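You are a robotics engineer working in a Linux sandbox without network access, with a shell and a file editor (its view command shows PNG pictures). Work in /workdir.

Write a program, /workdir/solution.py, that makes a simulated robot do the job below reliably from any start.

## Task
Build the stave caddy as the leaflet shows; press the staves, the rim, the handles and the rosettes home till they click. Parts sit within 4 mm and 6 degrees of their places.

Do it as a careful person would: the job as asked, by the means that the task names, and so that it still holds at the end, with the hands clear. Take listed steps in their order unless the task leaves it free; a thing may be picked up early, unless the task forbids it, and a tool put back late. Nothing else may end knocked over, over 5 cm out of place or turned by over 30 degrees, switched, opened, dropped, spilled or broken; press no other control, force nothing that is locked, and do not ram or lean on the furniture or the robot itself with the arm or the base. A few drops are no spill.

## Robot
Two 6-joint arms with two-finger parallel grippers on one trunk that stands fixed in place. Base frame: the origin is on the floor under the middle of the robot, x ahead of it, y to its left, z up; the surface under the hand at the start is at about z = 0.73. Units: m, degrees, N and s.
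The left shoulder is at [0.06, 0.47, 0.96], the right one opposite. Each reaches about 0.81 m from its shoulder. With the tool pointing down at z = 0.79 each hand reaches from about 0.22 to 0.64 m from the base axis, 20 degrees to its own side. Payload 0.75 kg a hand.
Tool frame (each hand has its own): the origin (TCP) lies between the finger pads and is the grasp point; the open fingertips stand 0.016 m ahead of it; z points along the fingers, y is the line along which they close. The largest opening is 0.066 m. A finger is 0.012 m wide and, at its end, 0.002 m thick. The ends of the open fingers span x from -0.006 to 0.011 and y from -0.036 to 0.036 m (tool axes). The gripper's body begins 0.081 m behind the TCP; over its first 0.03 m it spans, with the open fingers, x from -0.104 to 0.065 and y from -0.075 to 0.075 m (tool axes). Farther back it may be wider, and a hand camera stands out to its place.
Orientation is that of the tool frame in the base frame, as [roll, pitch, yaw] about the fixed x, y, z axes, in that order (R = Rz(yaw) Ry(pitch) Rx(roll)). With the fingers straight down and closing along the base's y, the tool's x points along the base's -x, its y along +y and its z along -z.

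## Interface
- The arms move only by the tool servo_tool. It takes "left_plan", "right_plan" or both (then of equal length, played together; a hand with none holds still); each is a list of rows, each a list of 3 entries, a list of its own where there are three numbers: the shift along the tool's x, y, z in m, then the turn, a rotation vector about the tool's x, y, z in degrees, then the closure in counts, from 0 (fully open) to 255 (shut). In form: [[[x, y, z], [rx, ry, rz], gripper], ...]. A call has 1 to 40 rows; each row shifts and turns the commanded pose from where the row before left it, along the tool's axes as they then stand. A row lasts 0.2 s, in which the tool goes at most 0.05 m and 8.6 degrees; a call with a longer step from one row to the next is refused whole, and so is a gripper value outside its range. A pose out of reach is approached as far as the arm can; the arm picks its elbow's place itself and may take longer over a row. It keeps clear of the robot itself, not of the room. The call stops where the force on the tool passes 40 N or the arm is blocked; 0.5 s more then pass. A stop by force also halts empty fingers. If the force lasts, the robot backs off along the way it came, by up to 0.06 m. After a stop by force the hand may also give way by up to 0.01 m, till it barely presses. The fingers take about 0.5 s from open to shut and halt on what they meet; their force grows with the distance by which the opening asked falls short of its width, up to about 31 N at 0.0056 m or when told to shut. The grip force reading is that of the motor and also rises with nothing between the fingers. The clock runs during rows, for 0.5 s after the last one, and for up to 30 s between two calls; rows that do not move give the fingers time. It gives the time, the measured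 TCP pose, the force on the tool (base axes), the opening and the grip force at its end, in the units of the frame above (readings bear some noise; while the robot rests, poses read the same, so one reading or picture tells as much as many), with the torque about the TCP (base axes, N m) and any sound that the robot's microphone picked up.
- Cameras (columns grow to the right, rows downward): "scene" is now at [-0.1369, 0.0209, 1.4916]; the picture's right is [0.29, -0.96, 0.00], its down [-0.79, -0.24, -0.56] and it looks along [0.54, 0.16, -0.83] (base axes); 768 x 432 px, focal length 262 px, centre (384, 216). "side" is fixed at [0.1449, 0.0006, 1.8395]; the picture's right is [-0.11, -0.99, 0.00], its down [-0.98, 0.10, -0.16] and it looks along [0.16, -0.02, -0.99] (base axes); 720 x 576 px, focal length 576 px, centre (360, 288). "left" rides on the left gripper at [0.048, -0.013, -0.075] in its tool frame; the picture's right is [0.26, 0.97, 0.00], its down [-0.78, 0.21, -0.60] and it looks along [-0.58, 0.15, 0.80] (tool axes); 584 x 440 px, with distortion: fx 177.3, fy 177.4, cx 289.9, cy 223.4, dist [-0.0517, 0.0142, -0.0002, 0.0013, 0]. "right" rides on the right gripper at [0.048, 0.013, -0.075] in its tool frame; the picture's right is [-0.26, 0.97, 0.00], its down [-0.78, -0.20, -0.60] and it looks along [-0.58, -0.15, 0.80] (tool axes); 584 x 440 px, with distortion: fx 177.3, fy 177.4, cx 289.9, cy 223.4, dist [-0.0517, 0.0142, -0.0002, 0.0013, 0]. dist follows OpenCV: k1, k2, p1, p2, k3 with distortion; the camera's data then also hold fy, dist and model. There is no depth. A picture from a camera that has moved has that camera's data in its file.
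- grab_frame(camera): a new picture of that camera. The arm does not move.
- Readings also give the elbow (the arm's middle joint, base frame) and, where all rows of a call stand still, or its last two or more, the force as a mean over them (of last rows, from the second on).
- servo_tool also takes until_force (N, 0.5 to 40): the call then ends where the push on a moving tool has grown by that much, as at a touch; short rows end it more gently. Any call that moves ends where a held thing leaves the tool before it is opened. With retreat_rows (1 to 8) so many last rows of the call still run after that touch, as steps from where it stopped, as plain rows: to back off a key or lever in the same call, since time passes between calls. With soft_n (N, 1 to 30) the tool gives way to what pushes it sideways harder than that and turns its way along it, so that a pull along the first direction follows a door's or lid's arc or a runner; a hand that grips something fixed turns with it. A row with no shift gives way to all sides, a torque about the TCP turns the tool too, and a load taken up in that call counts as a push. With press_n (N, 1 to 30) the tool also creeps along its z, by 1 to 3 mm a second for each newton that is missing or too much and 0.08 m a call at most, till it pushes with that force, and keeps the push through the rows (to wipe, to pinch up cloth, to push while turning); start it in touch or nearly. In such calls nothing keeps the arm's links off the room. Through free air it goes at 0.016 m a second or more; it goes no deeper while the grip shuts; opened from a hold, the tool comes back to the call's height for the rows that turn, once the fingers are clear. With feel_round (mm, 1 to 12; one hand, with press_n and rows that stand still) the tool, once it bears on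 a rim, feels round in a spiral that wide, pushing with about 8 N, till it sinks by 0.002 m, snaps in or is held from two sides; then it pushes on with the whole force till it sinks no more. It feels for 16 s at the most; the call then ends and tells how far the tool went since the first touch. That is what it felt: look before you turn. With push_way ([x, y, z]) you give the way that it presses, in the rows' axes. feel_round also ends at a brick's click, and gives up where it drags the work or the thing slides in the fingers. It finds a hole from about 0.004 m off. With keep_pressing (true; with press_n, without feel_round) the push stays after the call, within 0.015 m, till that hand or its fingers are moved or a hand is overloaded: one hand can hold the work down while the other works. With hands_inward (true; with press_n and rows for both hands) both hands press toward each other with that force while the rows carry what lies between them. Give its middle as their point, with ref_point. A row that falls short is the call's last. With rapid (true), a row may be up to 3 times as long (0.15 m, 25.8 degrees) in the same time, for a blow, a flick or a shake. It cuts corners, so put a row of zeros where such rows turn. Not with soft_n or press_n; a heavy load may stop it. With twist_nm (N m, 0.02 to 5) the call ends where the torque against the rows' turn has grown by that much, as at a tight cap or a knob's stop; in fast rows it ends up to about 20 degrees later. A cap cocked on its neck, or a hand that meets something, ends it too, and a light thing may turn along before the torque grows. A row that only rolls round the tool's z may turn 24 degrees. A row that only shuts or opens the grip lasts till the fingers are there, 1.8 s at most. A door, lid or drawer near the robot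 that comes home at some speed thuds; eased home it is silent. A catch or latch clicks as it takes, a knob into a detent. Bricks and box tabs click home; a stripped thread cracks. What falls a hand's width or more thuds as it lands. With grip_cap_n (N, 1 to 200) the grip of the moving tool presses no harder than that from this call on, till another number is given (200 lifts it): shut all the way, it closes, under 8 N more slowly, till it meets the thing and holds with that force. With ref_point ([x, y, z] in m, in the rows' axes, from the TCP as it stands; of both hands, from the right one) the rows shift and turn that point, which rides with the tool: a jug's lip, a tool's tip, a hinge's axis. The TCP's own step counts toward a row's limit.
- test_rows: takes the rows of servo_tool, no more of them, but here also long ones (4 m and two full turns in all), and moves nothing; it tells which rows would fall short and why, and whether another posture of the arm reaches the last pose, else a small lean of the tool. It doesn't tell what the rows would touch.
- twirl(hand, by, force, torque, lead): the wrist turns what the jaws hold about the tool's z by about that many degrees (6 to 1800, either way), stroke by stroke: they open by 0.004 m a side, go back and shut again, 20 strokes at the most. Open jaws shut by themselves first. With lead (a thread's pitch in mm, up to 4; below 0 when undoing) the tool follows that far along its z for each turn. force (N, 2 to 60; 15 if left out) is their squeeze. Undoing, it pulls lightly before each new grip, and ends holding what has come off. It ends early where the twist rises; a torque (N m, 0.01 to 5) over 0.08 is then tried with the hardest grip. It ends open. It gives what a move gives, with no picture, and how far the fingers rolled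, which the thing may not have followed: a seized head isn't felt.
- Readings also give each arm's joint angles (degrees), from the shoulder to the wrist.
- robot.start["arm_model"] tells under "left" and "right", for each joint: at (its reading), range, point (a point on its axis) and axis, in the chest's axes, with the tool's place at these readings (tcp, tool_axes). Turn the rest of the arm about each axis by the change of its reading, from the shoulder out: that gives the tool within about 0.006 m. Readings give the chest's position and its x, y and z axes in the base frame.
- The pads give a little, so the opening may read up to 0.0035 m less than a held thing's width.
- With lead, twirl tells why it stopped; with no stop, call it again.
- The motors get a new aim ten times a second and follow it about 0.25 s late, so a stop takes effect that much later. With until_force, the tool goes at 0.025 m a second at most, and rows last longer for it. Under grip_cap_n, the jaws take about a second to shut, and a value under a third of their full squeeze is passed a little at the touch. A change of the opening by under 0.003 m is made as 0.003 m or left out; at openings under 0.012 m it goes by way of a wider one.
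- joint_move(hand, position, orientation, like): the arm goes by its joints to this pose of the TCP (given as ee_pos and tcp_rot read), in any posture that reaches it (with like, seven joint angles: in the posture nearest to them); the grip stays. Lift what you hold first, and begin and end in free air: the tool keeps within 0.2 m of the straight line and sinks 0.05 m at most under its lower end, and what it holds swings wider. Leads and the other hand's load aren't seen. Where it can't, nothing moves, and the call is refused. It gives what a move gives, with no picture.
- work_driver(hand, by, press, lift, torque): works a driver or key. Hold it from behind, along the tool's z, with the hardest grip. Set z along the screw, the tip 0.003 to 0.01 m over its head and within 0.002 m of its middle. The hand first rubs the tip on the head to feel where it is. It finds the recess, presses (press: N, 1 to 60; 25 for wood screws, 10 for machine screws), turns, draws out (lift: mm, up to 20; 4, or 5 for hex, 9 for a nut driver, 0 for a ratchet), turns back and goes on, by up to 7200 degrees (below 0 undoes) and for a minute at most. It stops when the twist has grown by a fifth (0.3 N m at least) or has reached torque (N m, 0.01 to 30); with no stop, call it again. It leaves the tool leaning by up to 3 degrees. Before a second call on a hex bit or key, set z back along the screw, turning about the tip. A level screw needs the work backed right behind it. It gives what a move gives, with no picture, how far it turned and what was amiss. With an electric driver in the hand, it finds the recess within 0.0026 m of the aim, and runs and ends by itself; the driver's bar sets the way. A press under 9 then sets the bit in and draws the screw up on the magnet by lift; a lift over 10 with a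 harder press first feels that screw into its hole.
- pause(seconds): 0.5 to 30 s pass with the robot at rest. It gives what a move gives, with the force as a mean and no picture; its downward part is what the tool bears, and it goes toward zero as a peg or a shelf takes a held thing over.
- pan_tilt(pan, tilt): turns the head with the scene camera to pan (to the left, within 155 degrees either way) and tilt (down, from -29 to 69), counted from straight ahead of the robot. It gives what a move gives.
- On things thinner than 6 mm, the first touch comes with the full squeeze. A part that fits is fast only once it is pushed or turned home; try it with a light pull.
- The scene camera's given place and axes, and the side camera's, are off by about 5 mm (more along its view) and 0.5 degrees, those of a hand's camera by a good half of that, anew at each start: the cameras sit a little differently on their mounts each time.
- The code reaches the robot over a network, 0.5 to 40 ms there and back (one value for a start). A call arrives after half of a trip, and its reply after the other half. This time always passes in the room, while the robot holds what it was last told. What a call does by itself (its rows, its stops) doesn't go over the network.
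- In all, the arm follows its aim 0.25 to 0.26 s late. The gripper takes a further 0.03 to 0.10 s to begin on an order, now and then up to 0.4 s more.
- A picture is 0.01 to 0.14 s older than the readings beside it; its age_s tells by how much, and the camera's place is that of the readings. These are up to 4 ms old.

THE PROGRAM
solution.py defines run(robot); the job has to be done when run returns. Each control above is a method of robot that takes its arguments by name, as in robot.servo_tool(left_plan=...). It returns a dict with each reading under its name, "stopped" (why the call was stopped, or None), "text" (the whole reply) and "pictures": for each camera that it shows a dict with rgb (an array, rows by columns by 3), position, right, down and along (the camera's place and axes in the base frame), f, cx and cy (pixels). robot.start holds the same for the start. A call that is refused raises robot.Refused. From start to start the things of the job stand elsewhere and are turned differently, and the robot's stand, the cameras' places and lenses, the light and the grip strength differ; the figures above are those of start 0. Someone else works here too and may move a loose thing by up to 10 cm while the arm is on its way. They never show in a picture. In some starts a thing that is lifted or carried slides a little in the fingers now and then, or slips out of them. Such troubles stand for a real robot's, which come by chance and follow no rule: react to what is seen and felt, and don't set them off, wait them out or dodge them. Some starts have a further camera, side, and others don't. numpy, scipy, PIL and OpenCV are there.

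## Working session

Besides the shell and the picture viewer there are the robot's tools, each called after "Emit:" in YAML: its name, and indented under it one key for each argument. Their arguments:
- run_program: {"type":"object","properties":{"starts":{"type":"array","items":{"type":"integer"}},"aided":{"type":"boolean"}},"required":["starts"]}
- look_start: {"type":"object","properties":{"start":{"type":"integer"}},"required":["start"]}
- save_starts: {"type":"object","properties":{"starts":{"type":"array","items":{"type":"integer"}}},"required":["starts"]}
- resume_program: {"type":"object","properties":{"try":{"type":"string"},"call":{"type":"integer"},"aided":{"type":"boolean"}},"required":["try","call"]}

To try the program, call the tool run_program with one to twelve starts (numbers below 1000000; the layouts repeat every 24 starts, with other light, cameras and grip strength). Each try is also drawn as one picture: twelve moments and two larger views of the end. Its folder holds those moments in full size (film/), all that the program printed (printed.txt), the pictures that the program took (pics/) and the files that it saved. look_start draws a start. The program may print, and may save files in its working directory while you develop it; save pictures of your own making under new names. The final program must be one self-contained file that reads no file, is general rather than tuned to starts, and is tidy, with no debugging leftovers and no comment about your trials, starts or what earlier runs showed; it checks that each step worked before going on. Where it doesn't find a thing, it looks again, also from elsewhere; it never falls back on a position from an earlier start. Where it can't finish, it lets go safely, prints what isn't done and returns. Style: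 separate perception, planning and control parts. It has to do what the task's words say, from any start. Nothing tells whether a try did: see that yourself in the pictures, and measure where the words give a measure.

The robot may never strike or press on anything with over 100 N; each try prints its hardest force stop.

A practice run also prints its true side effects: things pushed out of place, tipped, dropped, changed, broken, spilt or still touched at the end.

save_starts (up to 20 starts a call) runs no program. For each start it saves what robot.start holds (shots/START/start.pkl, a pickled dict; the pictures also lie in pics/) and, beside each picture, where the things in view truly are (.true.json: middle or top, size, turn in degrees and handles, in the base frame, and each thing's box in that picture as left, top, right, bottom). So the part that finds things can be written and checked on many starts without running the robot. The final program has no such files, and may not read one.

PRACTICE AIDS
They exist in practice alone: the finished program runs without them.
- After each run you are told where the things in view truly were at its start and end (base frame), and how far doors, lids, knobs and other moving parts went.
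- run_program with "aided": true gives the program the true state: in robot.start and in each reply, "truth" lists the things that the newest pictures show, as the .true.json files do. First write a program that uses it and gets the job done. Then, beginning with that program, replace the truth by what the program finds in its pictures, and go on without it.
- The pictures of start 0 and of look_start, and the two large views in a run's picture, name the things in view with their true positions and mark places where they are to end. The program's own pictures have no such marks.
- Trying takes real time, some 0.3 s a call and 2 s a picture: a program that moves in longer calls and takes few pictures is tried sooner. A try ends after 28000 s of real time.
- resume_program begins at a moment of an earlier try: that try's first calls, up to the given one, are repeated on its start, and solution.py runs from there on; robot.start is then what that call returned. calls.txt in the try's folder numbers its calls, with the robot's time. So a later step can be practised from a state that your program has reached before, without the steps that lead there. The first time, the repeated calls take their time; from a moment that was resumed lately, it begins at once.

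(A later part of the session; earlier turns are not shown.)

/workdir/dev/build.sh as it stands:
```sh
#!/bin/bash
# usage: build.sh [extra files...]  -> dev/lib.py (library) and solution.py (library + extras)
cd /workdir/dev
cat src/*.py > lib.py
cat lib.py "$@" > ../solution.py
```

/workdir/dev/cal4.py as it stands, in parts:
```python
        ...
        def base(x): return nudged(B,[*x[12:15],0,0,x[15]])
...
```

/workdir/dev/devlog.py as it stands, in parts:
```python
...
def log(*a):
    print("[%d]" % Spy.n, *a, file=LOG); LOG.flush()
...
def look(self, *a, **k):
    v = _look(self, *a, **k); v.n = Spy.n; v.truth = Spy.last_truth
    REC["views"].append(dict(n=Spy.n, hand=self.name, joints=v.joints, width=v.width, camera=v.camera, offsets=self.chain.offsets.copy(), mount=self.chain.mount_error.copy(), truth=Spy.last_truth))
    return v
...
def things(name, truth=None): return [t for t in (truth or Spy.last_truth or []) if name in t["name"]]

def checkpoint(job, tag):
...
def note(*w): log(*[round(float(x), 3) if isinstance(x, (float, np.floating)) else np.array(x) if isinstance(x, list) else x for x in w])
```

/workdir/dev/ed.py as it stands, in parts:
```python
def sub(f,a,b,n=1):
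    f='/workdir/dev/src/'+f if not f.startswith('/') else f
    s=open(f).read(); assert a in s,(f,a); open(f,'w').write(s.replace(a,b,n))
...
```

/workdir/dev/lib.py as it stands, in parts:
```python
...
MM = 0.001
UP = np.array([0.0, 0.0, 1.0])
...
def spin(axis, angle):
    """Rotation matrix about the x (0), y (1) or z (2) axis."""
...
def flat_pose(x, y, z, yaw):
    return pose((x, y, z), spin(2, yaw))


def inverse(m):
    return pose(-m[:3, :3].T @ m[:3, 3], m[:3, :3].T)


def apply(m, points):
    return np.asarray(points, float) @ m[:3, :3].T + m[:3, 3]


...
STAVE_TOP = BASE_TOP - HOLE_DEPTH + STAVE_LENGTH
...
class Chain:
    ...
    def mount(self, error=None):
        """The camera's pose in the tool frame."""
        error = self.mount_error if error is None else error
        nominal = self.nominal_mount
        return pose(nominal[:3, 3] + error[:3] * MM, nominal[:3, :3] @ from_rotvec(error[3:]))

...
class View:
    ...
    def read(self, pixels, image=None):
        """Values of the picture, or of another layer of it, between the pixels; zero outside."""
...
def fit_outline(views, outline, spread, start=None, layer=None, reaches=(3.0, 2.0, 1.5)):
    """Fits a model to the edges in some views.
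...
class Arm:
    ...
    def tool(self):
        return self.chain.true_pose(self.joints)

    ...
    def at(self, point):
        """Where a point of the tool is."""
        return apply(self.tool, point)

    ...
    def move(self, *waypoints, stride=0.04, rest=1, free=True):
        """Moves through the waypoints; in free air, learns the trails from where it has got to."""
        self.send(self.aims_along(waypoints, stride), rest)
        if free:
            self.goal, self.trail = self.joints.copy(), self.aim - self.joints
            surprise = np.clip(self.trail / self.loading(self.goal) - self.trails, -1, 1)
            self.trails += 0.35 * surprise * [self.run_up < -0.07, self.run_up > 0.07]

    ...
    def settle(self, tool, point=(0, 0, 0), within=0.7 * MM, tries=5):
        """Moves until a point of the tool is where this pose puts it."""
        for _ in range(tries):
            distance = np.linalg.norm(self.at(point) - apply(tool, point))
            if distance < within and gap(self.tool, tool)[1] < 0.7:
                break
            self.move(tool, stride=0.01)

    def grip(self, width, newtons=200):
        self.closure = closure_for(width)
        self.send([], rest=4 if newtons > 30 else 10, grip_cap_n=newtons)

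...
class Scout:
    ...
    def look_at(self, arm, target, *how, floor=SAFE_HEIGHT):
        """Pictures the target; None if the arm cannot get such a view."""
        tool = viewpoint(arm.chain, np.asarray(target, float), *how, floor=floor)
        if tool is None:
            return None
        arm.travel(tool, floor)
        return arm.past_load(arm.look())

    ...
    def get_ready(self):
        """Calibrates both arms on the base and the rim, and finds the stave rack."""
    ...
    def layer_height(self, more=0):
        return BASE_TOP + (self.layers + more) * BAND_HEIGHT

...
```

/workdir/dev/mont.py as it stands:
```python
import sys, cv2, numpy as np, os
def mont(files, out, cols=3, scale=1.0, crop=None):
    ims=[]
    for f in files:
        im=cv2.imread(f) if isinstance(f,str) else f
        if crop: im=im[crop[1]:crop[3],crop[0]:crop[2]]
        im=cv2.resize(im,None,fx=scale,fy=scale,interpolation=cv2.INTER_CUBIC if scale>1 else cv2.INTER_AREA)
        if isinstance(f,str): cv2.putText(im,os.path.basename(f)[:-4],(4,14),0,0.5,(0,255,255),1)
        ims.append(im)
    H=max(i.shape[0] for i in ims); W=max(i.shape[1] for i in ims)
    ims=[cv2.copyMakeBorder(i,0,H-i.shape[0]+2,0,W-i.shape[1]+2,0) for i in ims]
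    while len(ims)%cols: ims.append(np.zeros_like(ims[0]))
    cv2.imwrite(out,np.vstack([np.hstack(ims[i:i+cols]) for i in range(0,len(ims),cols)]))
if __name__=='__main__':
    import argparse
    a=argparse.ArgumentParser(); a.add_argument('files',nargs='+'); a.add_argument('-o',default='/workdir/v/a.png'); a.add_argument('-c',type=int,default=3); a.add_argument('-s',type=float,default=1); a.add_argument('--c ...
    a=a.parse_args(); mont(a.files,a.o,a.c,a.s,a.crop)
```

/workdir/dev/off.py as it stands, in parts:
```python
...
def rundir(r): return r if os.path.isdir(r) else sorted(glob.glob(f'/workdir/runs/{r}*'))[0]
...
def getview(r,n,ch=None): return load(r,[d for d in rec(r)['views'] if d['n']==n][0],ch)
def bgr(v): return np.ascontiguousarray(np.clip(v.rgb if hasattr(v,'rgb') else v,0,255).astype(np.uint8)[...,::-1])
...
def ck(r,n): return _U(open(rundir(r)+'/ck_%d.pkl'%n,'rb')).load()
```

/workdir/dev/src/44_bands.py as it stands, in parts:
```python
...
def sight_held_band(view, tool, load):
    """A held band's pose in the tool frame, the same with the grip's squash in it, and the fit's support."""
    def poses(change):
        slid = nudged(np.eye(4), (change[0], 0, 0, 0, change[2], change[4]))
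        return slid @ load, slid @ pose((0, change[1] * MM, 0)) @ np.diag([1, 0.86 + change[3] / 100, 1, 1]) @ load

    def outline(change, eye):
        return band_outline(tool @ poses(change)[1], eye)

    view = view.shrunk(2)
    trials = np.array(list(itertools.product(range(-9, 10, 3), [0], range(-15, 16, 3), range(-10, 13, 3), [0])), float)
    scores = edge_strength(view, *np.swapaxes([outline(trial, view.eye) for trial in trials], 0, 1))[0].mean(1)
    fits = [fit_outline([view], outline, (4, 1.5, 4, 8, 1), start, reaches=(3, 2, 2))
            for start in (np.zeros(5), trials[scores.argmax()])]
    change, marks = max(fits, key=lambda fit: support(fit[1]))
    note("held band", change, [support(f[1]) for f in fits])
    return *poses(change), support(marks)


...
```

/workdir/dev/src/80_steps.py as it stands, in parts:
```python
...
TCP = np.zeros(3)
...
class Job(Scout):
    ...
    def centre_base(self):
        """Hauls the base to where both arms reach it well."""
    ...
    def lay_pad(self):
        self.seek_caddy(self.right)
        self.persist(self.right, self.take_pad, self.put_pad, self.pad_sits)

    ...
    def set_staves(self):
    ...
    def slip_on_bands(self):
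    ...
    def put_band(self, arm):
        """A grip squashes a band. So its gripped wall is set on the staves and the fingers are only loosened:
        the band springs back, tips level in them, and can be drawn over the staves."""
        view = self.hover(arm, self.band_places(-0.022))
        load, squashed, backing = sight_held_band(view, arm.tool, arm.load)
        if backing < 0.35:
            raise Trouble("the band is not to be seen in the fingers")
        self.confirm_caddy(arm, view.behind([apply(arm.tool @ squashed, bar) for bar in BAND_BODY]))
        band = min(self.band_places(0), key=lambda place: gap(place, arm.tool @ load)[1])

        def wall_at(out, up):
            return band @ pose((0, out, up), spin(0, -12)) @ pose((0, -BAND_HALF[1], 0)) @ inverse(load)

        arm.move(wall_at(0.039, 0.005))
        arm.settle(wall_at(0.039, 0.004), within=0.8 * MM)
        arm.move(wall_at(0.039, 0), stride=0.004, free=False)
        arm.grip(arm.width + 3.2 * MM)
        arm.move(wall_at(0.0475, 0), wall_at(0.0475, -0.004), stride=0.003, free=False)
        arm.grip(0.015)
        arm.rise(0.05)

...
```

View /workdir/v/a.png

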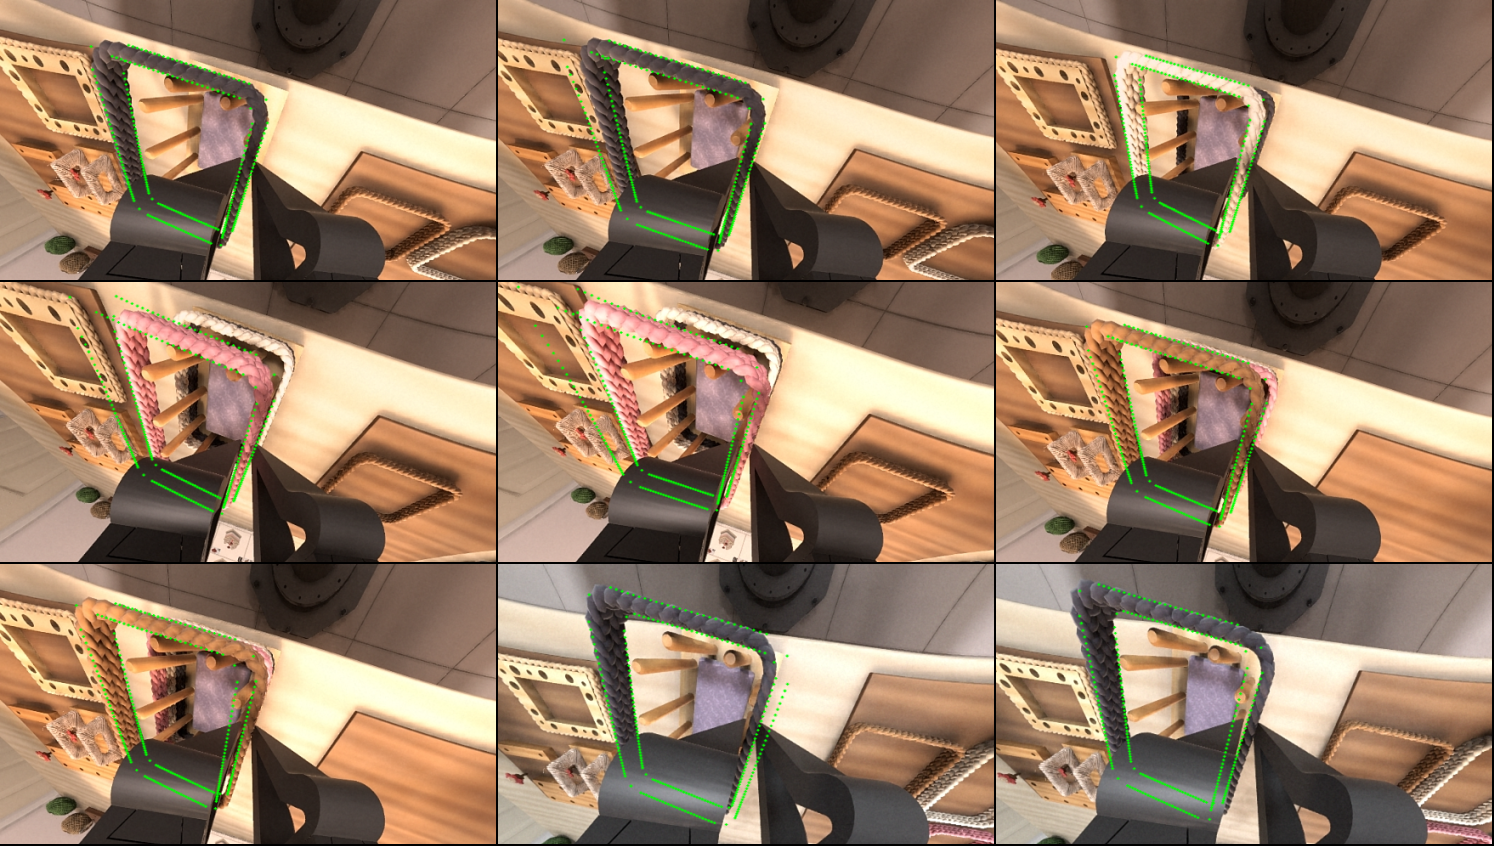

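```bash
cd /workdir/dev; cat ed.py e8.py; python - <<'EOF'
from ed import *
sub('src/80_steps.py','spin(0, -12))','spin(0, -9))')
sub('src/80_steps.py','''        arm.move(wall_at(0.039, 0.005))
        arm.settle(wall_at(0.039, 0.004), within=0.8 * MM)
        arm.move(wall_at(0.039, 0), stride=0.004, free=False)
        arm.grip(arm.width + 3.2 * MM)
''','''        arm.move(wall_at(0.039, 0.008))
        arm.settle(wall_at(0.039, 0.006), within=0.8 * MM)
        arm.move(wall_at(0.039, -0.001), stride=0.004, free=False)
        note("set", apply(inverse(wall_at(0.039, 0)), arm.at(TCP)) / MM)
        arm.grip(arm.width + 3.2 * MM)
        show(arm, "loose")
''')
sub('src/44_bands.py','fit_outline([view], outline, (4, 1.5, 4, 8, 1), start','fit_outline([view], outline, (4, 1.5, 1, 8, 1), start')
EOF
cat > e13.py <<'EOF'
def show(arm, tag):
    arm.look(); base = things("base")[0]; B = flat_pose(*base["centre"][:2], STAVE_TOP, base["yaw"])
    t = max(things("band"), key=lambda t: t["centre"][2])
    log(tag, arm.width, arm.reply["left_finger_force"], "band", apply(inverse(B), t["centre"]) * 1000, t["yaw"] - base["yaw"], t["tilt"], "err", (arm.tool - arm.target)[:3, 3] * 1000)
_sits = Job.band_sits
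def band_sits(self, arm):
    r = _sits(self, arm)
    for turn, lean in ((0, 35), (40, 25)):
        self.look_at(arm, self.places["base"][:3, 3] + 0.04 * UP, 0.2, turn, lean, floor=0.9)
    on = [t for t in things("band") if np.linalg.norm(t["centre"][:2] - self.places["base"][:2, 3]) < 0.03]
    good = len(on) == self.layers + 1 and all(t["tilt"] < 4 for t in on) and max(t["centre"][2] for t in on) < self.layer_height(1)
    log("TRUTH", r, good, [(t["centre"], t["yaw"], t["tilt"]) for t in on])
    if not good and len(on) > self.layers: raise RuntimeError("hung")
    return good
Job.band_sits = band_sits
TRIES = 3
@guarded
def run(robot):
    job = Job(robot)
    job.get_ready(); job.centre_base(); job.lay_pad(); checkpoint(job, "pad")
    job.set_staves(); job.slip_on_bands(); checkpoint(job, "bands")
    print("bands on")
EOF
./build.sh devlog.py e13.py; python -c "import lib"
```

```text
def sub(f,a,b,n=1):
    f='/workdir/dev/src/'+f if not f.startswith('/') else f
    s=open(f).read(); assert a in s,(f,a); open(f,'w').write(s.replace(a,b,n))
def between(f,a,b,new):
    f='/workdir/dev/src/'+f if not f.startswith('/') else f
    s=open(f).read(); i=s.index(a); j=s.index(b,i+1) if b else len(s); open(f,'w').write(s[:i]+new+s[j:])

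@guarded
def run(robot):
    job = Job(robot); job.get_ready(); checkpoint(job, "ready")
    for a in (job.left, job.right): log(a.chain.offsets, a.chain.mount_error)
    job.centre_base(); checkpoint(job, "centred")
    job.lay_pad(); checkpoint(job, "pad")
    job.set_staves()
    job.right.closure = 0
    job.seek_caddy(job.right); job.park(job.right); checkpoint(job, "staves")
Traceback (most recent call last):
  File "<stdin>", line 2, in <module>
  File "/workdir/dev/ed.py", line 3, in sub
    s=open(f).read(); assert a in s,(f,a); open(f,'w').write(s.replace(a,b,n))
      ~~~~^^^
FileNotFoundError: [Errno 2] No such file or directory: '/workdir/dev/src/src/80_steps.py'
```

```bash
cd /workdir/dev; python - <<'EOF'
from ed import *
sub('80_steps.py','spin(0, -12))','spin(0, -9))')
sub('80_steps.py','''        arm.move(wall_at(0.039, 0.005))
        arm.settle(wall_at(0.039, 0.004), within=0.8 * MM)
        arm.move(wall_at(0.039, 0), stride=0.004, free=False)
        arm.grip(arm.width + 3.2 * MM)
''','''        arm.move(wall_at(0.039, 0.008))
        arm.settle(wall_at(0.039, 0.006), within=0.8 * MM)
        arm.move(wall_at(0.039, -0.001), stride=0.004, free=False)
        note("set", apply(inverse(wall_at(0.039, 0)), arm.at(TCP)) / MM)
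        arm.grip(arm.width + 3.2 * MM)
        show(arm, "loose")
''')
sub('44_bands.py','fit_outline([view], outline, (4, 1.5, 4, 8, 1), start','fit_outline([view], outline, (4, 1.5, 1, 8, 1), start')
EOF
./build.sh devlog.py e13.py; python -c "import lib"
```

```text
(no output)
```

Emit:
run_program:
  starts: [5,6,7,8,10,11]
  aided: true

```text
start 5: the program ran to its end; ended at 1068 s after 636 calls; force stops 0; side effects: none; picture: runs/035_start5/film.png
truly, at the start (base frame, m): drilled caddy base middle [0.561, -0.003, 0.739], turned -110.0 degrees; lining pad middle [0.371, -0.382, 0.745], turned -24.0 degrees; plaited band middle [0.579, 0.173, 0.747], turned 85.0 degrees; plaited band middle [0.395, 0.389, 0.747], turned -89.0 degrees; plaited band middle [0.546, 0.363, 0.747], turned -111.0 degrees; plaited band middle [0.376, 0.197, 0.747], turned -136.0 degrees; wooden stave middle [0.575, -0.175, 0.786], turned -90.0 degrees; wooden stave middle [0.575, -0.225, 0.786], turned -90.0 degrees; wooden stave middle [0.575, -0.275, 0.786], turned -90.0 degrees; wooden stave middle [0.575, -0.325, 0.786], turned -90.0 degrees; wooden stave middle [0.575, -0.375, 0.786], turned -90.0 degrees; wooden stave middle [0.62, -0.175, 0.786], turned -90.0 degrees; wooden stave middle [0.62, -0.225, 0.786], turned -90.0 degrees; wooden stave middle [0.62, -0.275, 0.786], turned -90.0 degrees; wooden stave middle [0.62, -0.325, 0.786], turned -90.0 degrees; wooden stave middle [0.62, -0.375, 0.786], turned -90.0 degrees
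truly, at the end (base frame, m): drilled caddy base middle [0.364, -0.018, 0.739], turned 169.0 degrees; lining pad middle [0.363, -0.016, 0.755], turned -11.0 degrees; plaited band middle [0.365, -0.018, 0.757], turned -11.0 degrees; plaited band middle [0.364, -0.017, 0.775], turned -12.0 degrees; plaited band middle [0.363, -0.018, 0.793], turned 168.0 degrees; plaited band middle [0.362, -0.019, 0.811], turned 168.0 degrees; wooden stave middle [0.406, 0.012, 0.784], turned -64.0 degrees; wooden stave middle [0.42, -0.011, 0.784], turned -29.0 degrees; wooden stave middle [0.371, 0.02, 0.784], turned -49.0 degrees; wooden stave middle [0.336, 0.027, 0.784], turned -45.0 degrees; wooden stave middle [0.413, -0.046, 0.784], turned -56.0 degrees; wooden stave middle [0.314, 0.01, 0.784], turned -50.0 degrees; wooden stave middle [0.391, -0.062, 0.784], turned -56.0 degrees; wooden stave middle [0.356, -0.055, 0.784], turned -49.0 degrees; wooden stave middle [0.307, -0.025, 0.784], turned -44.0 degrees; wooden stave middle [0.321, -0.048, 0.784], turned -22.0 degrees
bands on

start 6: the program ran to its end; ended at 639 s after 383 calls; force stops 0; side effects: none; picture: runs/035_start6/film.png
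truly, at the start (base frame, m): drilled caddy base middle [0.468, 0.02, 0.739], turned -149.0 degrees; lining pad middle [0.33, -0.36, 0.745], turned -90.0 degrees; plaited band middle [0.539, 0.218, 0.747], turned -88.0 degrees; plaited band middle [0.33, 0.407, 0.747], turned 7.0 degrees; plaited band middle [0.536, 0.387, 0.747], turned -94.0 degrees; plaited band middle [0.366, 0.228, 0.747], turned -176.0 degrees; wooden stave middle [0.525, -0.175, 0.786], turned -90.0 degrees; wooden stave middle [0.525, -0.225, 0.786], turned -90.0 degrees; wooden stave middle [0.525, -0.275, 0.786], turned -90.0 degrees; wooden stave middle [0.525, -0.325, 0.786], turned -90.0 degrees; wooden stave middle [0.525, -0.375, 0.786], turned -90.0 degrees; wooden stave middle [0.57, -0.175, 0.786], turned -90.0 degrees; wooden stave middle [0.57, -0.225, 0.786], turned -90.0 degrees; wooden stave middle [0.57, -0.275, 0.786], turned -90.0 degrees; wooden stave middle [0.57, -0.325, 0.786], turned -90.0 degrees; wooden stave middle [0.57, -0.375, 0.786], turned -90.0 degrees
truly, at the end (base frame, m): drilled caddy base middle [0.312, -0.02, 0.739], turned 172.0 degrees; lining pad middle [0.312, -0.02, 0.755], turned 172.0 degrees; plaited band middle [0.539, 0.218, 0.747], turned -88.0 degrees; plaited band middle [0.33, 0.407, 0.747], turned 7.0 degrees; plaited band middle [0.536, 0.387, 0.747], turned -94.0 degrees; plaited band middle [0.366, 0.228, 0.747], turned -176.0 degrees; wooden stave middle [0.525, -0.175, 0.786], turned -90.0 degrees; wooden stave middle [0.525, -0.225, 0.786], turned -90.0 degrees; wooden stave middle [0.353, 0.012, 0.784], turned -47.0 degrees; wooden stave middle [0.368, -0.01, 0.784], turned -25.0 degrees; wooden stave middle [0.525, -0.375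, 0.786], turned -90.0 degrees; wooden stave middle [0.317, 0.017, 0.784], turned -50.0 degrees; wooden stave middle [0.282, 0.022, 0.784], turned -52.0 degrees; wooden stave middle [0.363, -0.046, 0.784], turned -43.0 degrees; wooden stave middle [0.261, 0.005, 0.784], turned -23.0 degrees; wooden stave middle [0.342, -0.063, 0.784], turned -54.0 degrees
e 1707, in persist
    raise Trouble("it does not come to sit right")
<run_path>.Trouble: it does not come to sit right

start 7: the program ran to its end; ended at 796 s after 485 calls; force stops 0; side effects: none; picture: runs/035_start7/film.png
truly, at the start (base frame, m): drilled caddy base middle [0.408, -0.051, 0.739], turned 32.0 degrees; lining pad middle [0.335, -0.446, 0.745], turned -83.0 degrees; plaited band middle [0.509, 0.211, 0.747], turned -87.0 degrees; plaited band middle [0.367, 0.328, 0.747], turned -76.0 degrees; plaited band middle [0.533, 0.394, 0.747], turned -3.0 degrees; plaited band middle [0.364, 0.166, 0.747], turned -168.0 degrees; wooden stave middle [0.508, -0.24, 0.786], turned -83.0 degrees; wooden stave middle [0.513, -0.289, 0.786], turned -83.0 degrees; wooden stave middle [0.519, -0.339, 0.786], turned -83.0 degrees; wooden stave middle [0.525, -0.389, 0.786], turned -83.0 degrees; wooden stave middle [0.531, -0.438, 0.786], turned -83.0 degrees; wooden stave middle [0.552, -0.234, 0.786], turned -83.0 degrees; wooden stave middle [0.558, -0.284, 0.786], turned -83.0 degrees; wooden stave middle [0.564, -0.334, 0.786], turned -83.0 degrees; wooden stave middle [0.57, -0.383, 0.786], turned -83.0 degrees; wooden stave middle [0.575, -0.433, 0.786], turned -83.0 degrees
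truly, at the end (base frame, m): drilled caddy base middle [0.306, -0.024, 0.739], turned -13.0 degrees; lining pad middle [0.305, -0.024, 0.755], turned -14.0 degrees; plaited band middle [0.509, 0.211, 0.747], turned -87.0 degrees; plaited band middle [0.367, 0.328, 0.747], turned -76.0 degrees; plaited band middle [0.533, 0.394, 0.747], turned -3.0 degrees; plaited band middle [0.364, 0.166, 0.747], turned -168.0 degrees; wooden stave middle [0.508, -0.24, 0.786], turned -83.0 degrees; wooden stave middle [0.349, 0.005, 0.784], turned -46.0 degrees; wooden stave middle [0.314, 0.013, 0.784], turned -39.0 degrees; wooden stave middle [0.363, -0.019, 0.784], turned -3.0 degrees; wooden stave middle [0.279, 0.021, 0.784], turned -18.0 degrees; wooden stave middle [0.257, 0.006, 0.784], turned -34.0 degrees; wooden stave middle [0.354, -0.054, 0.784], turned -50.0 degrees; wooden stave middle [0.332, -0.069, 0.784], turned -41.0 degrees; wooden stave middle [0.249, -0.029, 0.784], turned -26.0 degrees; wooden stave middle [0.297, -0.061, 0.784], turned -27.0 degrees
e 1707, in persist
    raise Trouble("it does not come to sit right")
<run_path>.Trouble: it does not come to sit right

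start 8: the program ran to its end; ended at 469 s after 273 calls; force stops 0; side effects: sb stave4 is still touched; picture: runs/035_start8/film.png
truly, at the start (base frame, m): drilled caddy base middle [0.434, 0.072, 0.739], turned -26.0 degrees; lining pad middle [0.269, -0.34, 0.745], turned -3.0 degrees; plaited band middle [0.475, 0.274, 0.747], turned -59.0 degrees; plaited band middle [0.315, 0.457, 0.747], turned -90.0 degrees; plaited band middle [0.475, 0.456, 0.747], turned -90.0 degrees; plaited band middle [0.288, 0.254, 0.747], turned -154.0 degrees; wooden stave middle [0.467, -0.115, 0.786], turned -90.0 degrees; wooden stave middle [0.467, -0.165, 0.786], turned -90.0 degrees; wooden stave middle [0.467, -0.215, 0.786], turned -90.0 degrees; wooden stave middle [0.466, -0.265, 0.786], turned -90.0 degrees; wooden stave middle [0.466, -0.315, 0.786], turned -90.0 degrees; wooden stave middle [0.512, -0.116, 0.786], turned -90.0 degrees; wooden stave middle [0.512, -0.166, 0.786], turned -90.0 degrees; wooden stave middle [0.512, -0.216, 0.786], turned -90.0 degrees; wooden stave middle [0.511, -0.266, 0.786], turned -90.0 degrees; wooden stave middle [0.511, -0.316, 0.786], turned -90.0 degrees
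truly, at the end (base frame, m): drilled caddy base middle [0.296, 0.024, 0.739], turned -11.0 degrees; lining pad middle [0.295, 0.022, 0.755], turned -14.0 degrees; plaited band middle [0.475, 0.274, 0.747], turned -59.0 degrees; plaited band middle [0.315, 0.457, 0.747], turned -90.0 degrees; plaited band middle [0.475, 0.456, 0.747], turned -90.0 degrees; plaited band middle [0.288, 0.254, 0.747], turned -154.0 degrees; wooden stave middle [0.348, 0.111, 0.744], turned 129.0 degrees; wooden stave middle [0.339, 0.054, 0.784], turned -75.0 degrees; wooden stave middle [0.467, -0.215, 0.786], turned -90.0 degrees; wooden stave middle [0.304, 0.061, 0.784], turned -46.0 degrees; wooden stave middle [0.291, 0.032, 0.902], turned -25.0 degrees; wooden stave middle [0.512, -0.116, 0.786], turned -90.0 degrees; wooden stave middle [0.512, -0.166, 0.786], turned -90.0 degrees; wooden stave middle [0.512, -0.216, 0.786], turned -90.0 degrees; wooden stave middle [0.511, -0.266, 0.786], turned -90.0 degrees; wooden stave middle [0.511, -0.316, 0.786], turned -90.0 degrees
e 1707, in persist
    raise Trouble("it does not come to sit right")
<run_path>.Trouble: it does not come to sit right

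start 10: the program ran to its end; ended at 294 s after 172 calls; force stops 0; side effects: none; picture: runs/035_start10/film.png
truly, at the start (base frame, m): drilled caddy base middle [0.48, 0.039, 0.739], turned 35.0 degrees; lining pad middle [0.324, -0.313, 0.745], turned -87.0 degrees; plaited band middle [0.524, 0.275, 0.747], turned -88.0 degrees; plaited band middle [0.358, 0.428, 0.747], turned -88.0 degrees; plaited band middle [0.517, 0.435, 0.747], turned -88.0 degrees; plaited band middle [0.364, 0.268, 0.747], turned -88.0 degrees; wooden stave middle [0.508, -0.117, 0.786], turned -87.0 degrees; wooden stave middle [0.511, -0.167, 0.786], turned -87.0 degrees; wooden stave middle [0.514, -0.217, 0.786], turned -87.0 degrees; wooden stave middle [0.517, -0.267, 0.786], turned -87.0 degrees; wooden stave middle [0.519, -0.317, 0.786], turned -87.0 degrees; wooden stave middle [0.553, -0.115, 0.786], turned -87.0 degrees; wooden stave middle [0.556, -0.165, 0.786], turned -87.0 degrees; wooden stave middle [0.559, -0.214, 0.786], turned -87.0 degrees; wooden stave middle [0.561, -0.264, 0.786], turned -87.0 degrees; wooden stave middle [0.564, -0.314, 0.786], turned -87.0 degrees
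truly, at the end (base frame, m): drilled caddy base middle [0.321, 0.013, 0.739], turned 4.0 degrees; lining pad middle [0.321, 0.015, 0.755], turned -176.0 degrees; plaited band middle [0.524, 0.275, 0.747], turned -88.0 degrees; plaited band middle [0.358, 0.428, 0.747], turned -88.0 degrees; plaited band middle [0.517, 0.435, 0.747], turned -88.0 degrees; plaited band middle [0.364, 0.268, 0.747], turned -88.0 degrees; wooden stave middle [0.508, -0.117, 0.786], turned -87.0 degrees; wooden stave middle [0.511, -0.167, 0.786], turned -87.0 degrees; wooden stave middle [0.514, -0.217, 0.786], turned -87.0 degrees; wooden stave middle [0.517, -0.267, 0.786], turned -87.0 degrees; wooden stave middle [0.519, -0.317, 0.786], turned -87.0 degrees; wooden stave middle [0.553, -0.115, 0.786], turned -87.0 degrees; wooden stave middle [0.556, -0.165, 0.786], turned -87.0 degrees; wooden stave middle [0.559, -0.214, 0.786], turned -87.0 degrees; wooden stave middle [0.561, -0.264, 0.786], turned -87.0 degrees; wooden stave middle [0.564, -0.314, 0.786], turned -87.0 degrees
e 1707, in persist
    raise Trouble("it does not come to sit right")
<run_path>.Trouble: it does not come to sit right

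start 11: the program ran to its end; ended at 1054 s after 649 calls; force stops 0; side effects: none; picture: runs/035_start11/film.png
truly, at the start (base frame, m): drilled caddy base middle [0.36, -0.018, 0.739], turned -160.0 degrees; lining pad middle [0.211, -0.399, 0.745], turned -164.0 degrees; plaited band middle [0.422, 0.179, 0.747], turned -4.0 degrees; plaited band middle [0.227, 0.376, 0.747], turned -169.0 degrees; plaited band middle [0.498, 0.382, 0.747], turned 5.0 degrees; plaited band middle [0.273, 0.213, 0.747], turned -76.0 degrees; wooden stave middle [0.425, -0.196, 0.786], turned -91.0 degrees; wooden stave middle [0.424, -0.246, 0.786], turned -91.0 degrees; wooden stave middle [0.423, -0.296, 0.786], turned -91.0 degrees; wooden stave middle [0.423, -0.346, 0.786], turned -91.0 degrees; wooden stave middle [0.422, -0.396, 0.786], turned -91.0 degrees; wooden stave middle [0.47, -0.197, 0.786], turned -91.0 degrees; wooden stave middle [0.469, -0.247, 0.786], turned -91.0 degrees; wooden stave middle [0.468, -0.297, 0.786], turned -91.0 degrees; wooden stave middle [0.468, -0.347, 0.786], turned -91.0 degrees; wooden stave middle [0.467, -0.397, 0.786], turned -91.0 degrees
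truly, at the end (base frame, m): drilled caddy base middle [0.327, -0.057, 0.739], turned -174.0 degrees; lining pad middle [0.326, -0.058, 0.755], turned -174.0 degrees; plaited band middle [0.328, -0.058, 0.757], turned 7.0 degrees; plaited band middle [0.251, -0.051, 0.765], turned 17.0 degrees; plaited band middle [0.498, 0.382, 0.747], turned 5.0 degrees; plaited band middle [0.273, 0.213, 0.747], turned -76.0 degrees; wooden stave middle [0.359, -0.016, 0.784], turned -58.0 degrees; wooden stave middle [0.379, -0.033, 0.784], turned -28.0 degrees; wooden stave middle [0.323, -0.019, 0.784], turned -32.0 degrees; wooden stave middle [0.287, -0.023, 0.784], turned -30.0 degrees; wooden stave middle [0.383, -0.069, 0.784], turned -36.0 degrees; wooden stave middle [0.272, -0.045, 0.784], turned -45.0 degrees; wooden stave middle [0.367, -0.091, 0.784], turned -49.0 degrees; wooden stave middle [0.275, -0.081, 0.784], turned -26.0 degrees; wooden stave middle [0.331, -0.095, 0.784], turned -24.0 degrees; wooden stave middle [0.296, -0.099, 0.784], turned -10.0 degrees
e 1707, in persist
    raise Trouble("it does not come to sit right")
<run_path>.Trouble: it does not come to sit right
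```

```bash
cd /workdir/runs; for s in 5 6 7 8 10 11; do echo "=== $s"; grep -E ">>|TROUBLE|TRUTH|loose|pad on base|tapped|in hole" 035_start$s/log.txt | grep -v -E "snap|click" | sed 's/the commanded pose is now the measured one//; s/TROUBLE the .* arm was stopped.*//' | grep -v -E '^\[[0-9]+\] *$' | cut -c1-170 | head -32; done
```

```text
=== 5
[60] TROUBLE the fingertips have come out of the holes
[109] pad on base 1.088 0.259
[163] in hole? [-0.74  0.61  1.  ] 0.996 0.61
[175] tapped True True
[266] TROUBLE it does not find its hole
[363] in hole? [ 0.04 -0.44  1.  ] 0.934 0.593
[376] tapped True True
[407] in hole? [-0.07  0.39  1.  ] 0.982 0.541
[422] tapped True True
[449] in hole? [-0.21  0.05  1.  ] 1.0 0.464
[466] tapped True True
[511] loose 0.0097 1.3 band [1.42 8.43 3.  ] -180.0 7 err [-1.47 -0.59 -2.35]
[520] TRUTH True True [([0.365, -0.019, 0.757], -11.0, 0)]
[529] TROUBLE it is not in the fingers
[538] TRUTH False False [([0.365, -0.019, 0.757], -11.0, 0)]
[563] loose 0.01 1.3 band [-0.16  6.08  2.  ] -179.0 8 err [-0.26  0.09 -0.96]
[572] TRUTH True True [([0.365, -0.019, 0.757], -11.0, 0), ([0.364, -0.017, 0.775], -11.0, 0)]
[596] loose 0.0097 0.9 band [1.8  6.46 4.  ] 1.0 7 err [-1.82  0.97 -2.44]
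[605] TRUTH False True [([0.365, -0.019, 0.757], -11.0, 0), ([0.364, -0.017, 0.775], -11.0, 0), ([0.363, -0.019, 0.793], 168.0, 0)]
[626] loose 0.0095 0.5 band [1.61 7.44 5.  ] 0.0 5 err [-2.42 -0.01 -1.3 ]
[635] TRUTH True True [([0.365, -0.018, 0.757], -11.0, 0), ([0.364, -0.017, 0.775], -12.0, 0), ([0.363, -0.018, 0.793], 168.0, 0), ([0.362, -0.019, 0.811], 168.0, 0)]
=== 6
[99] pad on base 0.626 0.096
[101] TROUBLE a stave is missing from the rack
[108] TROUBLE a stave is missing from the rack
[168] TROUBLE a stave is missing from the rack
[202] in hole? [0.4  0.89 1.  ] 0.766 0.416
[215] tapped True True
[265] in hole? [0.14 0.26 1.  ] 0.863 0.658
[280] tapped True True
[306] in hole? [0.01 0.12 1.  ] 0.909 0.577
[322] tapped True True
[351] in hole? [ 0.31 -0.13  1.  ] 0.879 0.64
[368] tapped True True
[368] TROUBLE no stave is left
[373] TROUBLE no stave is left
[378] TROUBLE no stave is left
=== 7
[92] pad on base 1.005 0.419
[94] TROUBLE a stave is missing from the rack
[139] in hole? [0.3  0.44 1.  ] 0.764 0.487
[158] tapped True True
[195] in hole? [-0.11  0.7   1.  ] 0.744 0.399
[212] tapped True True
[240] in hole? [0.17 0.4  1.  ] 0.674 0.466
[259] tapped True True
[318] in hole? [0.17 0.08 1.  ] 1.0 0.537
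[333] tapped True True
[361] in hole? [0.61 0.26 1.  ] 0.778 0.663
[379] tapped True True
[428] in hole? [-0.1  -0.04  1.  ] 0.909 0.588
[445] tapped True True
[470] TROUBLE no stave is left
[475] TROUBLE no stave is left
[480] TROUBLE no stave is left
=== 8
[96] pad on base 1.763 0.061
[118] pad on base 1.574 0.569
[156] in hole? [-11.36 -14.49  -0.78] 0.252 0.647
[167] tapped False False
[193] in hole? [-0.11 -0.06  1.  ] 0.864 0.75
[204] tapped True True
[206] TROUBLE a stave is missing from the rack
[211] in hole? [-2.71 -2.7   0.92] 0.053 0.765
[222] tapped False False
[259] TROUBLE the stave is not to be seen in the fingers
[265] TROUBLE the stave is not to be seen in the fingers
[271] TROUBLE the stave is not to be seen in the fingers
=== 10
[121] pad on base 2.285 0.543
[148] pad on base 1.844 0.014
=== 11
[99] pad on base 3.127 1.275
[127] pad on base 1.762 0.357
[158] in hole? [0.91 0.45 0.99] 0.94 0.647
[174] tapped True True
[323] in hole? [0.15 0.3  1.  ] 0.992 0.577
[340] tapped True True
[372] in hole? [ 1.2  -1.13  0.99] 0.767 0.63
[388] tapped True True
[449] in hole? [-0.01 -0.16  1.  ] 0.821 0.442
[467] tapped True True
[497] in hole? [ 0.19 -0.34  1.  ] 0.917 0.317
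[513] tapped True True
[538] loose 0.0086 0.6 band [ 0.77 10.17  9.  ] -180.0 0 err [-1.06 -2.53 -0.06]
[547] TRUTH True True [([0.305, -0.025, 0.757], -7.0, 0)]
[588] TROUBLE the base is no longer where it was
[591]    >> stopped in row 17 (left hand): the held thing left the tool; 
[600] TRUTH False False [([0.328, -0.058, 0.757], 7.0, 0)]
[640] TROUBLE the cream band is not to be seen
[649] TRUTH False False [([0.328, -0.058, 0.757], 7.0, 0)]
```

```bash
cd /workdir/runs; grep -E "racked" 035_start{6,7,8,11,5}/log.txt | awk '{print $1,$NF}' | sed 's/035_start//; s/.log.txt//' | tr '\n' ' '; echo; grep -E "held \[" 035_start{6,7,8,11,5}/log.txt | awk '{print $1,$NF}' | sed 's/035_start//; s/.log.txt//' | tr '\n' ' '; echo; sed -n '/^\[12[0-9]/,/^\[16[0-9]/p' 035_start8/log.txt | cut -c1-150 | head -30; cd ../dev; python -c "
from off import *
ims=[]
for r,n in (('035_start6',101),('035_start6',168),('035_start7',94),('035_start8',206),('035_start8',156),('035_start8',259)):
    v=getview(r,n); im=bgr(v)[:345]; cv2.putText(im,'%s %d'%(r,n),(4,14),0,0.5,(0,255,255),1); ims.append(im)
mont(ims,'/workdir/v/a.png',3,0.9)"
```

```text
6:[101] 0.409 6:[108] 0.364 6:[115] 0.6 6:[138] 0.783 6:[168] 0.354 6:[175] 0.771 6:[218] 0.733 6:[242] 0.804 6:[283] 0.688 6:[325] 0.797 7:[94] 0.465 7:[101] 0.635 7:[161] 0.533 7:[215] 0.641 7:[262] 0.672 7:[290] 0.768 7:[336] 0.709 7:[382] 0.715 7:[403] 0.764 7:[448] 0.8 8:[120] 0.721 8:[171] 0.672 8:[206] 0.455 8:[226] 0.601 8:[251] 0.572 11:[129] 0.826 11:[176] 0.946 11:[203] 0.772 11:[239] 0.736 11:[265] 0.601 11:[295] 0.744 11:[342] 0.793 11:[390] 0.883 11:[421] 0.721 11:[469] 0.69 5:[111] 0.82 5:[135] 0.88 5:[177] 0.712 5:[219] 0.702 5:[289] 0.605 5:[315] 0.837 5:[338] 0.961 5:[379] 0.674 5:[425] 0.814 5:[469] 0.874 
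6:[122] 0.614 6:[145] 0.615 6:[187] 0.617 6:[227] 0.663 6:[249] 0.696 6:[290] 0.647 6:[333] 0.642 7:[109] 0.757 7:[168] 0.782 7:[223] 0.755 7:[273] 0.738 7:[300] 0.576 7:[346] 0.717 7:[389] 0.694 7:[410] 0.738 7:[456] 0.675 8:[129] 0.775 8:[178] 0.829 8:[233] 0.742 8:[259] 0.457 8:[265] 0.457 8:[271] 0.49 11:[137] 0.767 11:[184] 0.711 11:[213] 0.868 11:[247] 0.807 11:[273] 0.714 11:[302] 0.833 11:[351] 0.78 11:[402] 0.806 11:[428] 0.837 11:[477] 0.781 5:[118] 0.872 5:[146] 0.867 5:[185] 0.761 5:[228] 0.853 5:[272] 0.835 5:[298] 0.903 5:[322] 0.856 5:[346] 0.746 5:[390] 0.878 5:[432] 0.794 5:[476] 0.822 
[120] racked [0.28 0.87 0.  ] 0.721
[127] caddy [-0.02  0.06] -0.002 [0.95] [0.45 0.61 1.   1.   0.86 1.   1.   1.   1.   1.  ]
[129] held [ 1.62  2.47 -2.81] 0.584 0.775
[129] caddy [0.55 0.14] 0.008 [0.97] [0.   0.92 1.   1.   0.85 1.   1.   0.92 0.92 1.  ]
[136] try 0 0 [-0.59 -1.26  0.45] [ 0.59 -1.   -3.99] [-0.3 -1.   4.8]
[142] try -2 0 [0.51 0.03 2.57] [-1.31 -3.66 -4.21] [-2.1 -2.6  4.1]
[144] press 4 [ 0.14 -1.18 -4.6 ] [2.2 5.3 0.1] 0
[145] press 7 [-0.03 -1.46 -4.55] [1.9 3.8 1.1] 0
[146] press 10 [ 0.17 -1.84 -4.24] [0.1 0.7 3.4] 0
[147] press 13 [-0.17 -2.22 -4.27] [-1.9 -1.6  3.7] 0
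[148] press 16 [-0.05 -1.93 -4.25] [1.1 0.  7.3] 0
[149] press 19 [ 0.32 -1.56 -4.4 ] [-0.1 -0.8  9.5] 0
[150] press 22 [ 0.54 -1.17 -4.48] [ 1.2  0.1 12.5] 0
[151] press 25 [ 0.53 -1.18 -4.39] [ 1.4  0.1 14.9] 0
[156] caddy [-0.14 -0.46] 0.201 [0.84] [0.65 0.44 0.82 1.   1.   1.   1.   0.89 0.47 1.  ]
[156] in hole? [-11.36 -14.49  -0.78] 0.252 0.647
[165] press 4 [ -0.43   0.93 -22.5 ] [-2.4 -5.6  0.8] 0
```

View /workdir/v/a.png

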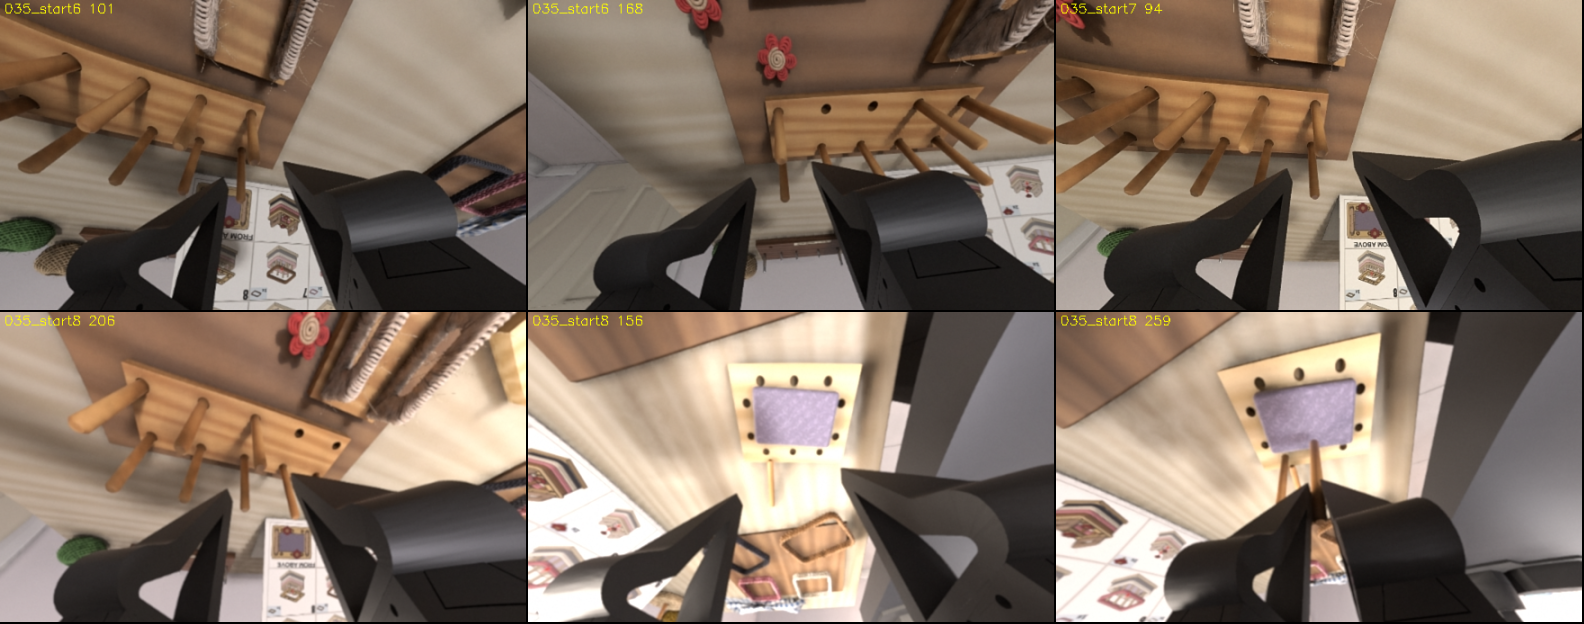

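```bash
cd /workdir/dev; cat > t8.py <<'EOF'
from off import *
import re,sys
ims=[]
for s in (5,6,7,8,11):
    r='035_start%d'%s; L=open(rundir(r)+'/log.txt').read()
    job=ck(r,int(sorted(glob.glob(rundir(r)+'/ck_*'))[0].split('_')[-1][:-4]))
    for m in re.finditer(r'\[(\d+)\] held \[(.*?)\] (\S+) (\S+)',L):
        n=int(m[1]); v=getview(r,n); tool=v.camera@inverse(v.chain.mount())
        t=max(things('stave',v.truth),key=lambda t:t['centre'][2]); tb=things('base',v.truth)[0]
        tr=re.findall(r'\[(\d+)\] try (\S+) (\S+) \[(.*?)\] \[(.*?)\]',L[m.end():])
        nxt=L[m.end():].split('racked')[0]; tries=re.findall(r'try (\S+) (\S+) \[.*?\] \[(.*?)\]',nxt)
        pr=re.findall(r'press (\S+) \[(.*?)\] \[(.*?)\] (\d)',nxt.split('caddy')[1] if nxt.count('caddy') else '')
        print(s,n,m[2],m[3],m[4],'| truth top-tcp %.1f tilt'%((t['foot_top_z'][1]-tool[2,3])*1000),t['tilt'],'| z',[x[2].split()[-1] for x in tries],'press',(pr[0][1].split()[-1],pr[-1][1].split()[-1],pr[-1][3]) if pr else '')
EOF
python t8.py
```

```text
5 118  2.17  2.11 -0.84 1.013 0.872 | truth top-tcp 6.8 tilt 2 | z ['-6.2'] press ('-12.69', '-13.62', '1')
5 146  0.58  2.72 -0.76 1.033 0.867 | truth top-tcp 6.0 tilt 2 | z ['-6.16'] press ('-10.21', '-13.15', '0')
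5 185  0.42  1.71 -0.67 0.664 0.761 | truth top-tcp 7.0 tilt 1 | z ['-3.77', '-3.47', '-1.85', '-7.'] press ('-13.09', '-14.19', '1')
5 228  0.8   1.04 -0.96 0.148 0.853 | truth top-tcp 6.7 tilt 1 | z ['-3.93', '-3.53', '-2.49', '-3.75', '-3.32', '-1.18', '-1.15', '-6.63'] press 
5 272 -2.3  -3.   -0.92 2.364 0.835 | truth top-tcp 6.1 tilt 1 | z ['-6.63'] press ('-12.52', '-13.49', '1')
5 298  1.36  0.02 -0.02 0.333 0.903 | truth top-tcp 5.9 tilt 1 | z ['-5.69'] press ('-11.79', '-13.5', '1')
5 322  0.72 -0.27 -0.78 1.41 0.856 | truth top-tcp 7.6 tilt 0 | z ['-4.67'] press ('-11.75', '-14.34', '1')
5 346 -0.88  0.66  0.1  0.14 0.746 | truth top-tcp 5.4 tilt 1 | z ['-5.32'] press ('-11.65', '-12.18', '0')
5 390  0.44  0.88 -0.64 0.564 0.878 | truth top-tcp 5.7 tilt 1 | z ['-4.78'] press ('-13.3', '-13.79', '0')
5 432 0.94 0.18 0.01 0.272 0.794 | truth top-tcp 6.4 tilt 1 | z ['-6.62'] press ('-12.4', '-12.77', '0')
5 476  0.65  2.42 -1.03 0.93 0.822 | truth top-tcp 5.3 tilt 1 | z ['-5.68'] press ('-12.27', '-13.43', '1')
6 122  2.31  2.16 -0.58 2.02 0.614 | truth top-tcp 5.5 tilt 2 | z ['-4.77'] press ('-11.27', '-13.08', '1')
6 145 -0.05  2.39 -1.07 1.202 0.615 | truth top-tcp 5.9 tilt 1 | z ['-3.46', '-4.37'] press ('-12.15', '-13.28', '1')
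6 187  1.32  2.89 -0.88 2.274 0.617 | truth top-tcp 5.9 tilt 3 | z ['-4.94'] press ('-10.7', '-12.53', '0')
6 227  1.04  1.44 -0.84 0.423 0.663 | truth top-tcp 5.0 tilt 1 | z ['-5.75'] press ('-12.65', '-13.76', '1')
6 249  1.73  2.2  -1.17 1.11 0.696 | truth top-tcp 5.7 tilt 2 | z ['-5.93'] press ('-12.35', '-12.64', '0')
6 290  0.98  2.63 -1.91 0.644 0.647 | truth top-tcp 6.2 tilt 1 | z ['-5.55'] press ('-12.87', '-13.26', '0')
6 333  1.28  0.86 -1.02 0.936 0.642 | truth top-tcp 5.6 tilt 2 | z ['-4.75'] press ('-11.85', '-12.37', '0')
7 109  1.04  1.02 -1.57 0.745 0.757 | truth top-tcp 5.0 tilt 1 | z ['-1.64', '-1.64', '-4.73'] press ('-10.18', '-12.77', '0')
7 168  0.12  0.72 -1.2  0.203 0.782 | truth top-tcp 4.7 tilt 1 | z ['-3.45', '-1.45', '-5.66'] press ('-10.69', '-12.49', '0')
7 223 -0.03  1.18 -0.06 0.511 0.755 | truth top-tcp 5.2 tilt 1 | z ['-5.75'] press ('-10.98', '-11.65', '0')
7 273  0.47  2.54 -0.93 1.075 0.738 | truth top-tcp 5.2 tilt 2 | z ['-4.88'] press ('-12.09', '-12.99', '1')
7 300  0.76  1.27 -0.02 0.672 0.576 | truth top-tcp 6.2 tilt 1 | z ['-6.07'] press ('-11.67', '-11.99', '0')
7 346  0.9   0.59 -1.13 0.439 0.717 | truth top-tcp 4.8 tilt 0 | z ['-7.31'] press ('-11.92', '-12.43', '0')
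7 389  1.04  1.79 -1.52 0.627 0.694 | truth top-tcp 4.5 tilt 1 | z ['-5.48'] press ('-12.49', '-13.8', '1')
7 410  0.71  1.12 -0.63 0.712 0.738 | truth top-tcp 7.2 tilt 1 | z ['-4.85'] press ('-11.47', '-12.29', '0')
7 456  1.3   2.71 -1.27 0.758 0.675 | truth top-tcp 5.8 tilt 2 | z ['-5.6'] press ('-12.34', '-13.45', '1')
8 129  1.62  2.47 -2.81 0.584 0.775 | truth top-tcp 5.8 tilt 1 | z ['-3.99', '-4.21'] press ('-4.6', '-4.39', '0')
8 178  1.75  1.72 -4.2  1.411 0.829 | truth top-tcp 5.8 tilt 1 | z ['-5.06'] press ('-12.', '-16.38', '0')
8 233  2.3   2.52 -2.34 0.366 0.742 | truth top-tcp 6.7 tilt 2 | z ['-4.92'] press ('-14.56', '-15.65', '1')
8 259 -2.66 11.32  0.17 4.853 0.457 | truth top-tcp 5.9 tilt 2 | z [] press 
8 265 -2.93 10.73  1.33 5.042 0.457 | truth top-tcp 5.9 tilt 2 | z [] press 
8 271 -2.4  10.53  1.71 5.586 0.49 | truth top-tcp 6.9 tilt 2 | z [] press 
11 137 1.48 0.14 0.84 1.71 0.767 | truth top-tcp 3.4 tilt 1 | z ['-6.18'] press ('-8.35', '-8.83', '0')
11 184 -0.62  2.9  -1.09 1.127 0.711 | truth top-tcp 3.6 tilt 1 | z ['-6.32'] press ('-10.55', '-11.75', '1')
11 213  0.64  2.28 -3.96 1.162 0.868 | truth top-tcp 2.3 tilt 1 | z ['-2.08', '-1.79', '-6.27'] press ('-13.05', '-14.08', '1')
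11 247  0.17  1.9  -3.06 0.726 0.807 | truth top-tcp 3.4 tilt 1 | z ['-5.38'] press ('-11.75', '-12.81', '1')
11 273 -2.61 -4.61 -0.28 3.079 0.714 | truth top-tcp 3.0 tilt 0 | z ['-6.39'] press ('-9.56', '-11.16', '1')
11 302 -0.23  1.46 -1.69 0.105 0.833 | truth top-tcp 3.0 tilt 1 | z ['-5.11'] press ('-10.62', '-10.91', '0')
11 351  0.98 -0.08 -1.47 0.211 0.78 | truth top-tcp 3.1 tilt 0 | z ['-5.03'] press ('-10.88', '-11.07', '0')
11 402  0.23  0.27 -1.25 0.616 0.806 | truth top-tcp 3.2 tilt 0 | z ['-5.54'] press ('-9.83', '-11.39', '1')
11 428  1.13  1.72 -2.35 0.401 0.837 | truth top-tcp 2.5 tilt 1 | z ['-6.68'] press ('-11.34', '-11.7', '0')
11 477  0.44  2.76 -1.01 1.091 0.781 | truth top-tcp 3.2 tilt 1 | z ['-5.12'] press ('-9.73', '-10.39', '0')
```

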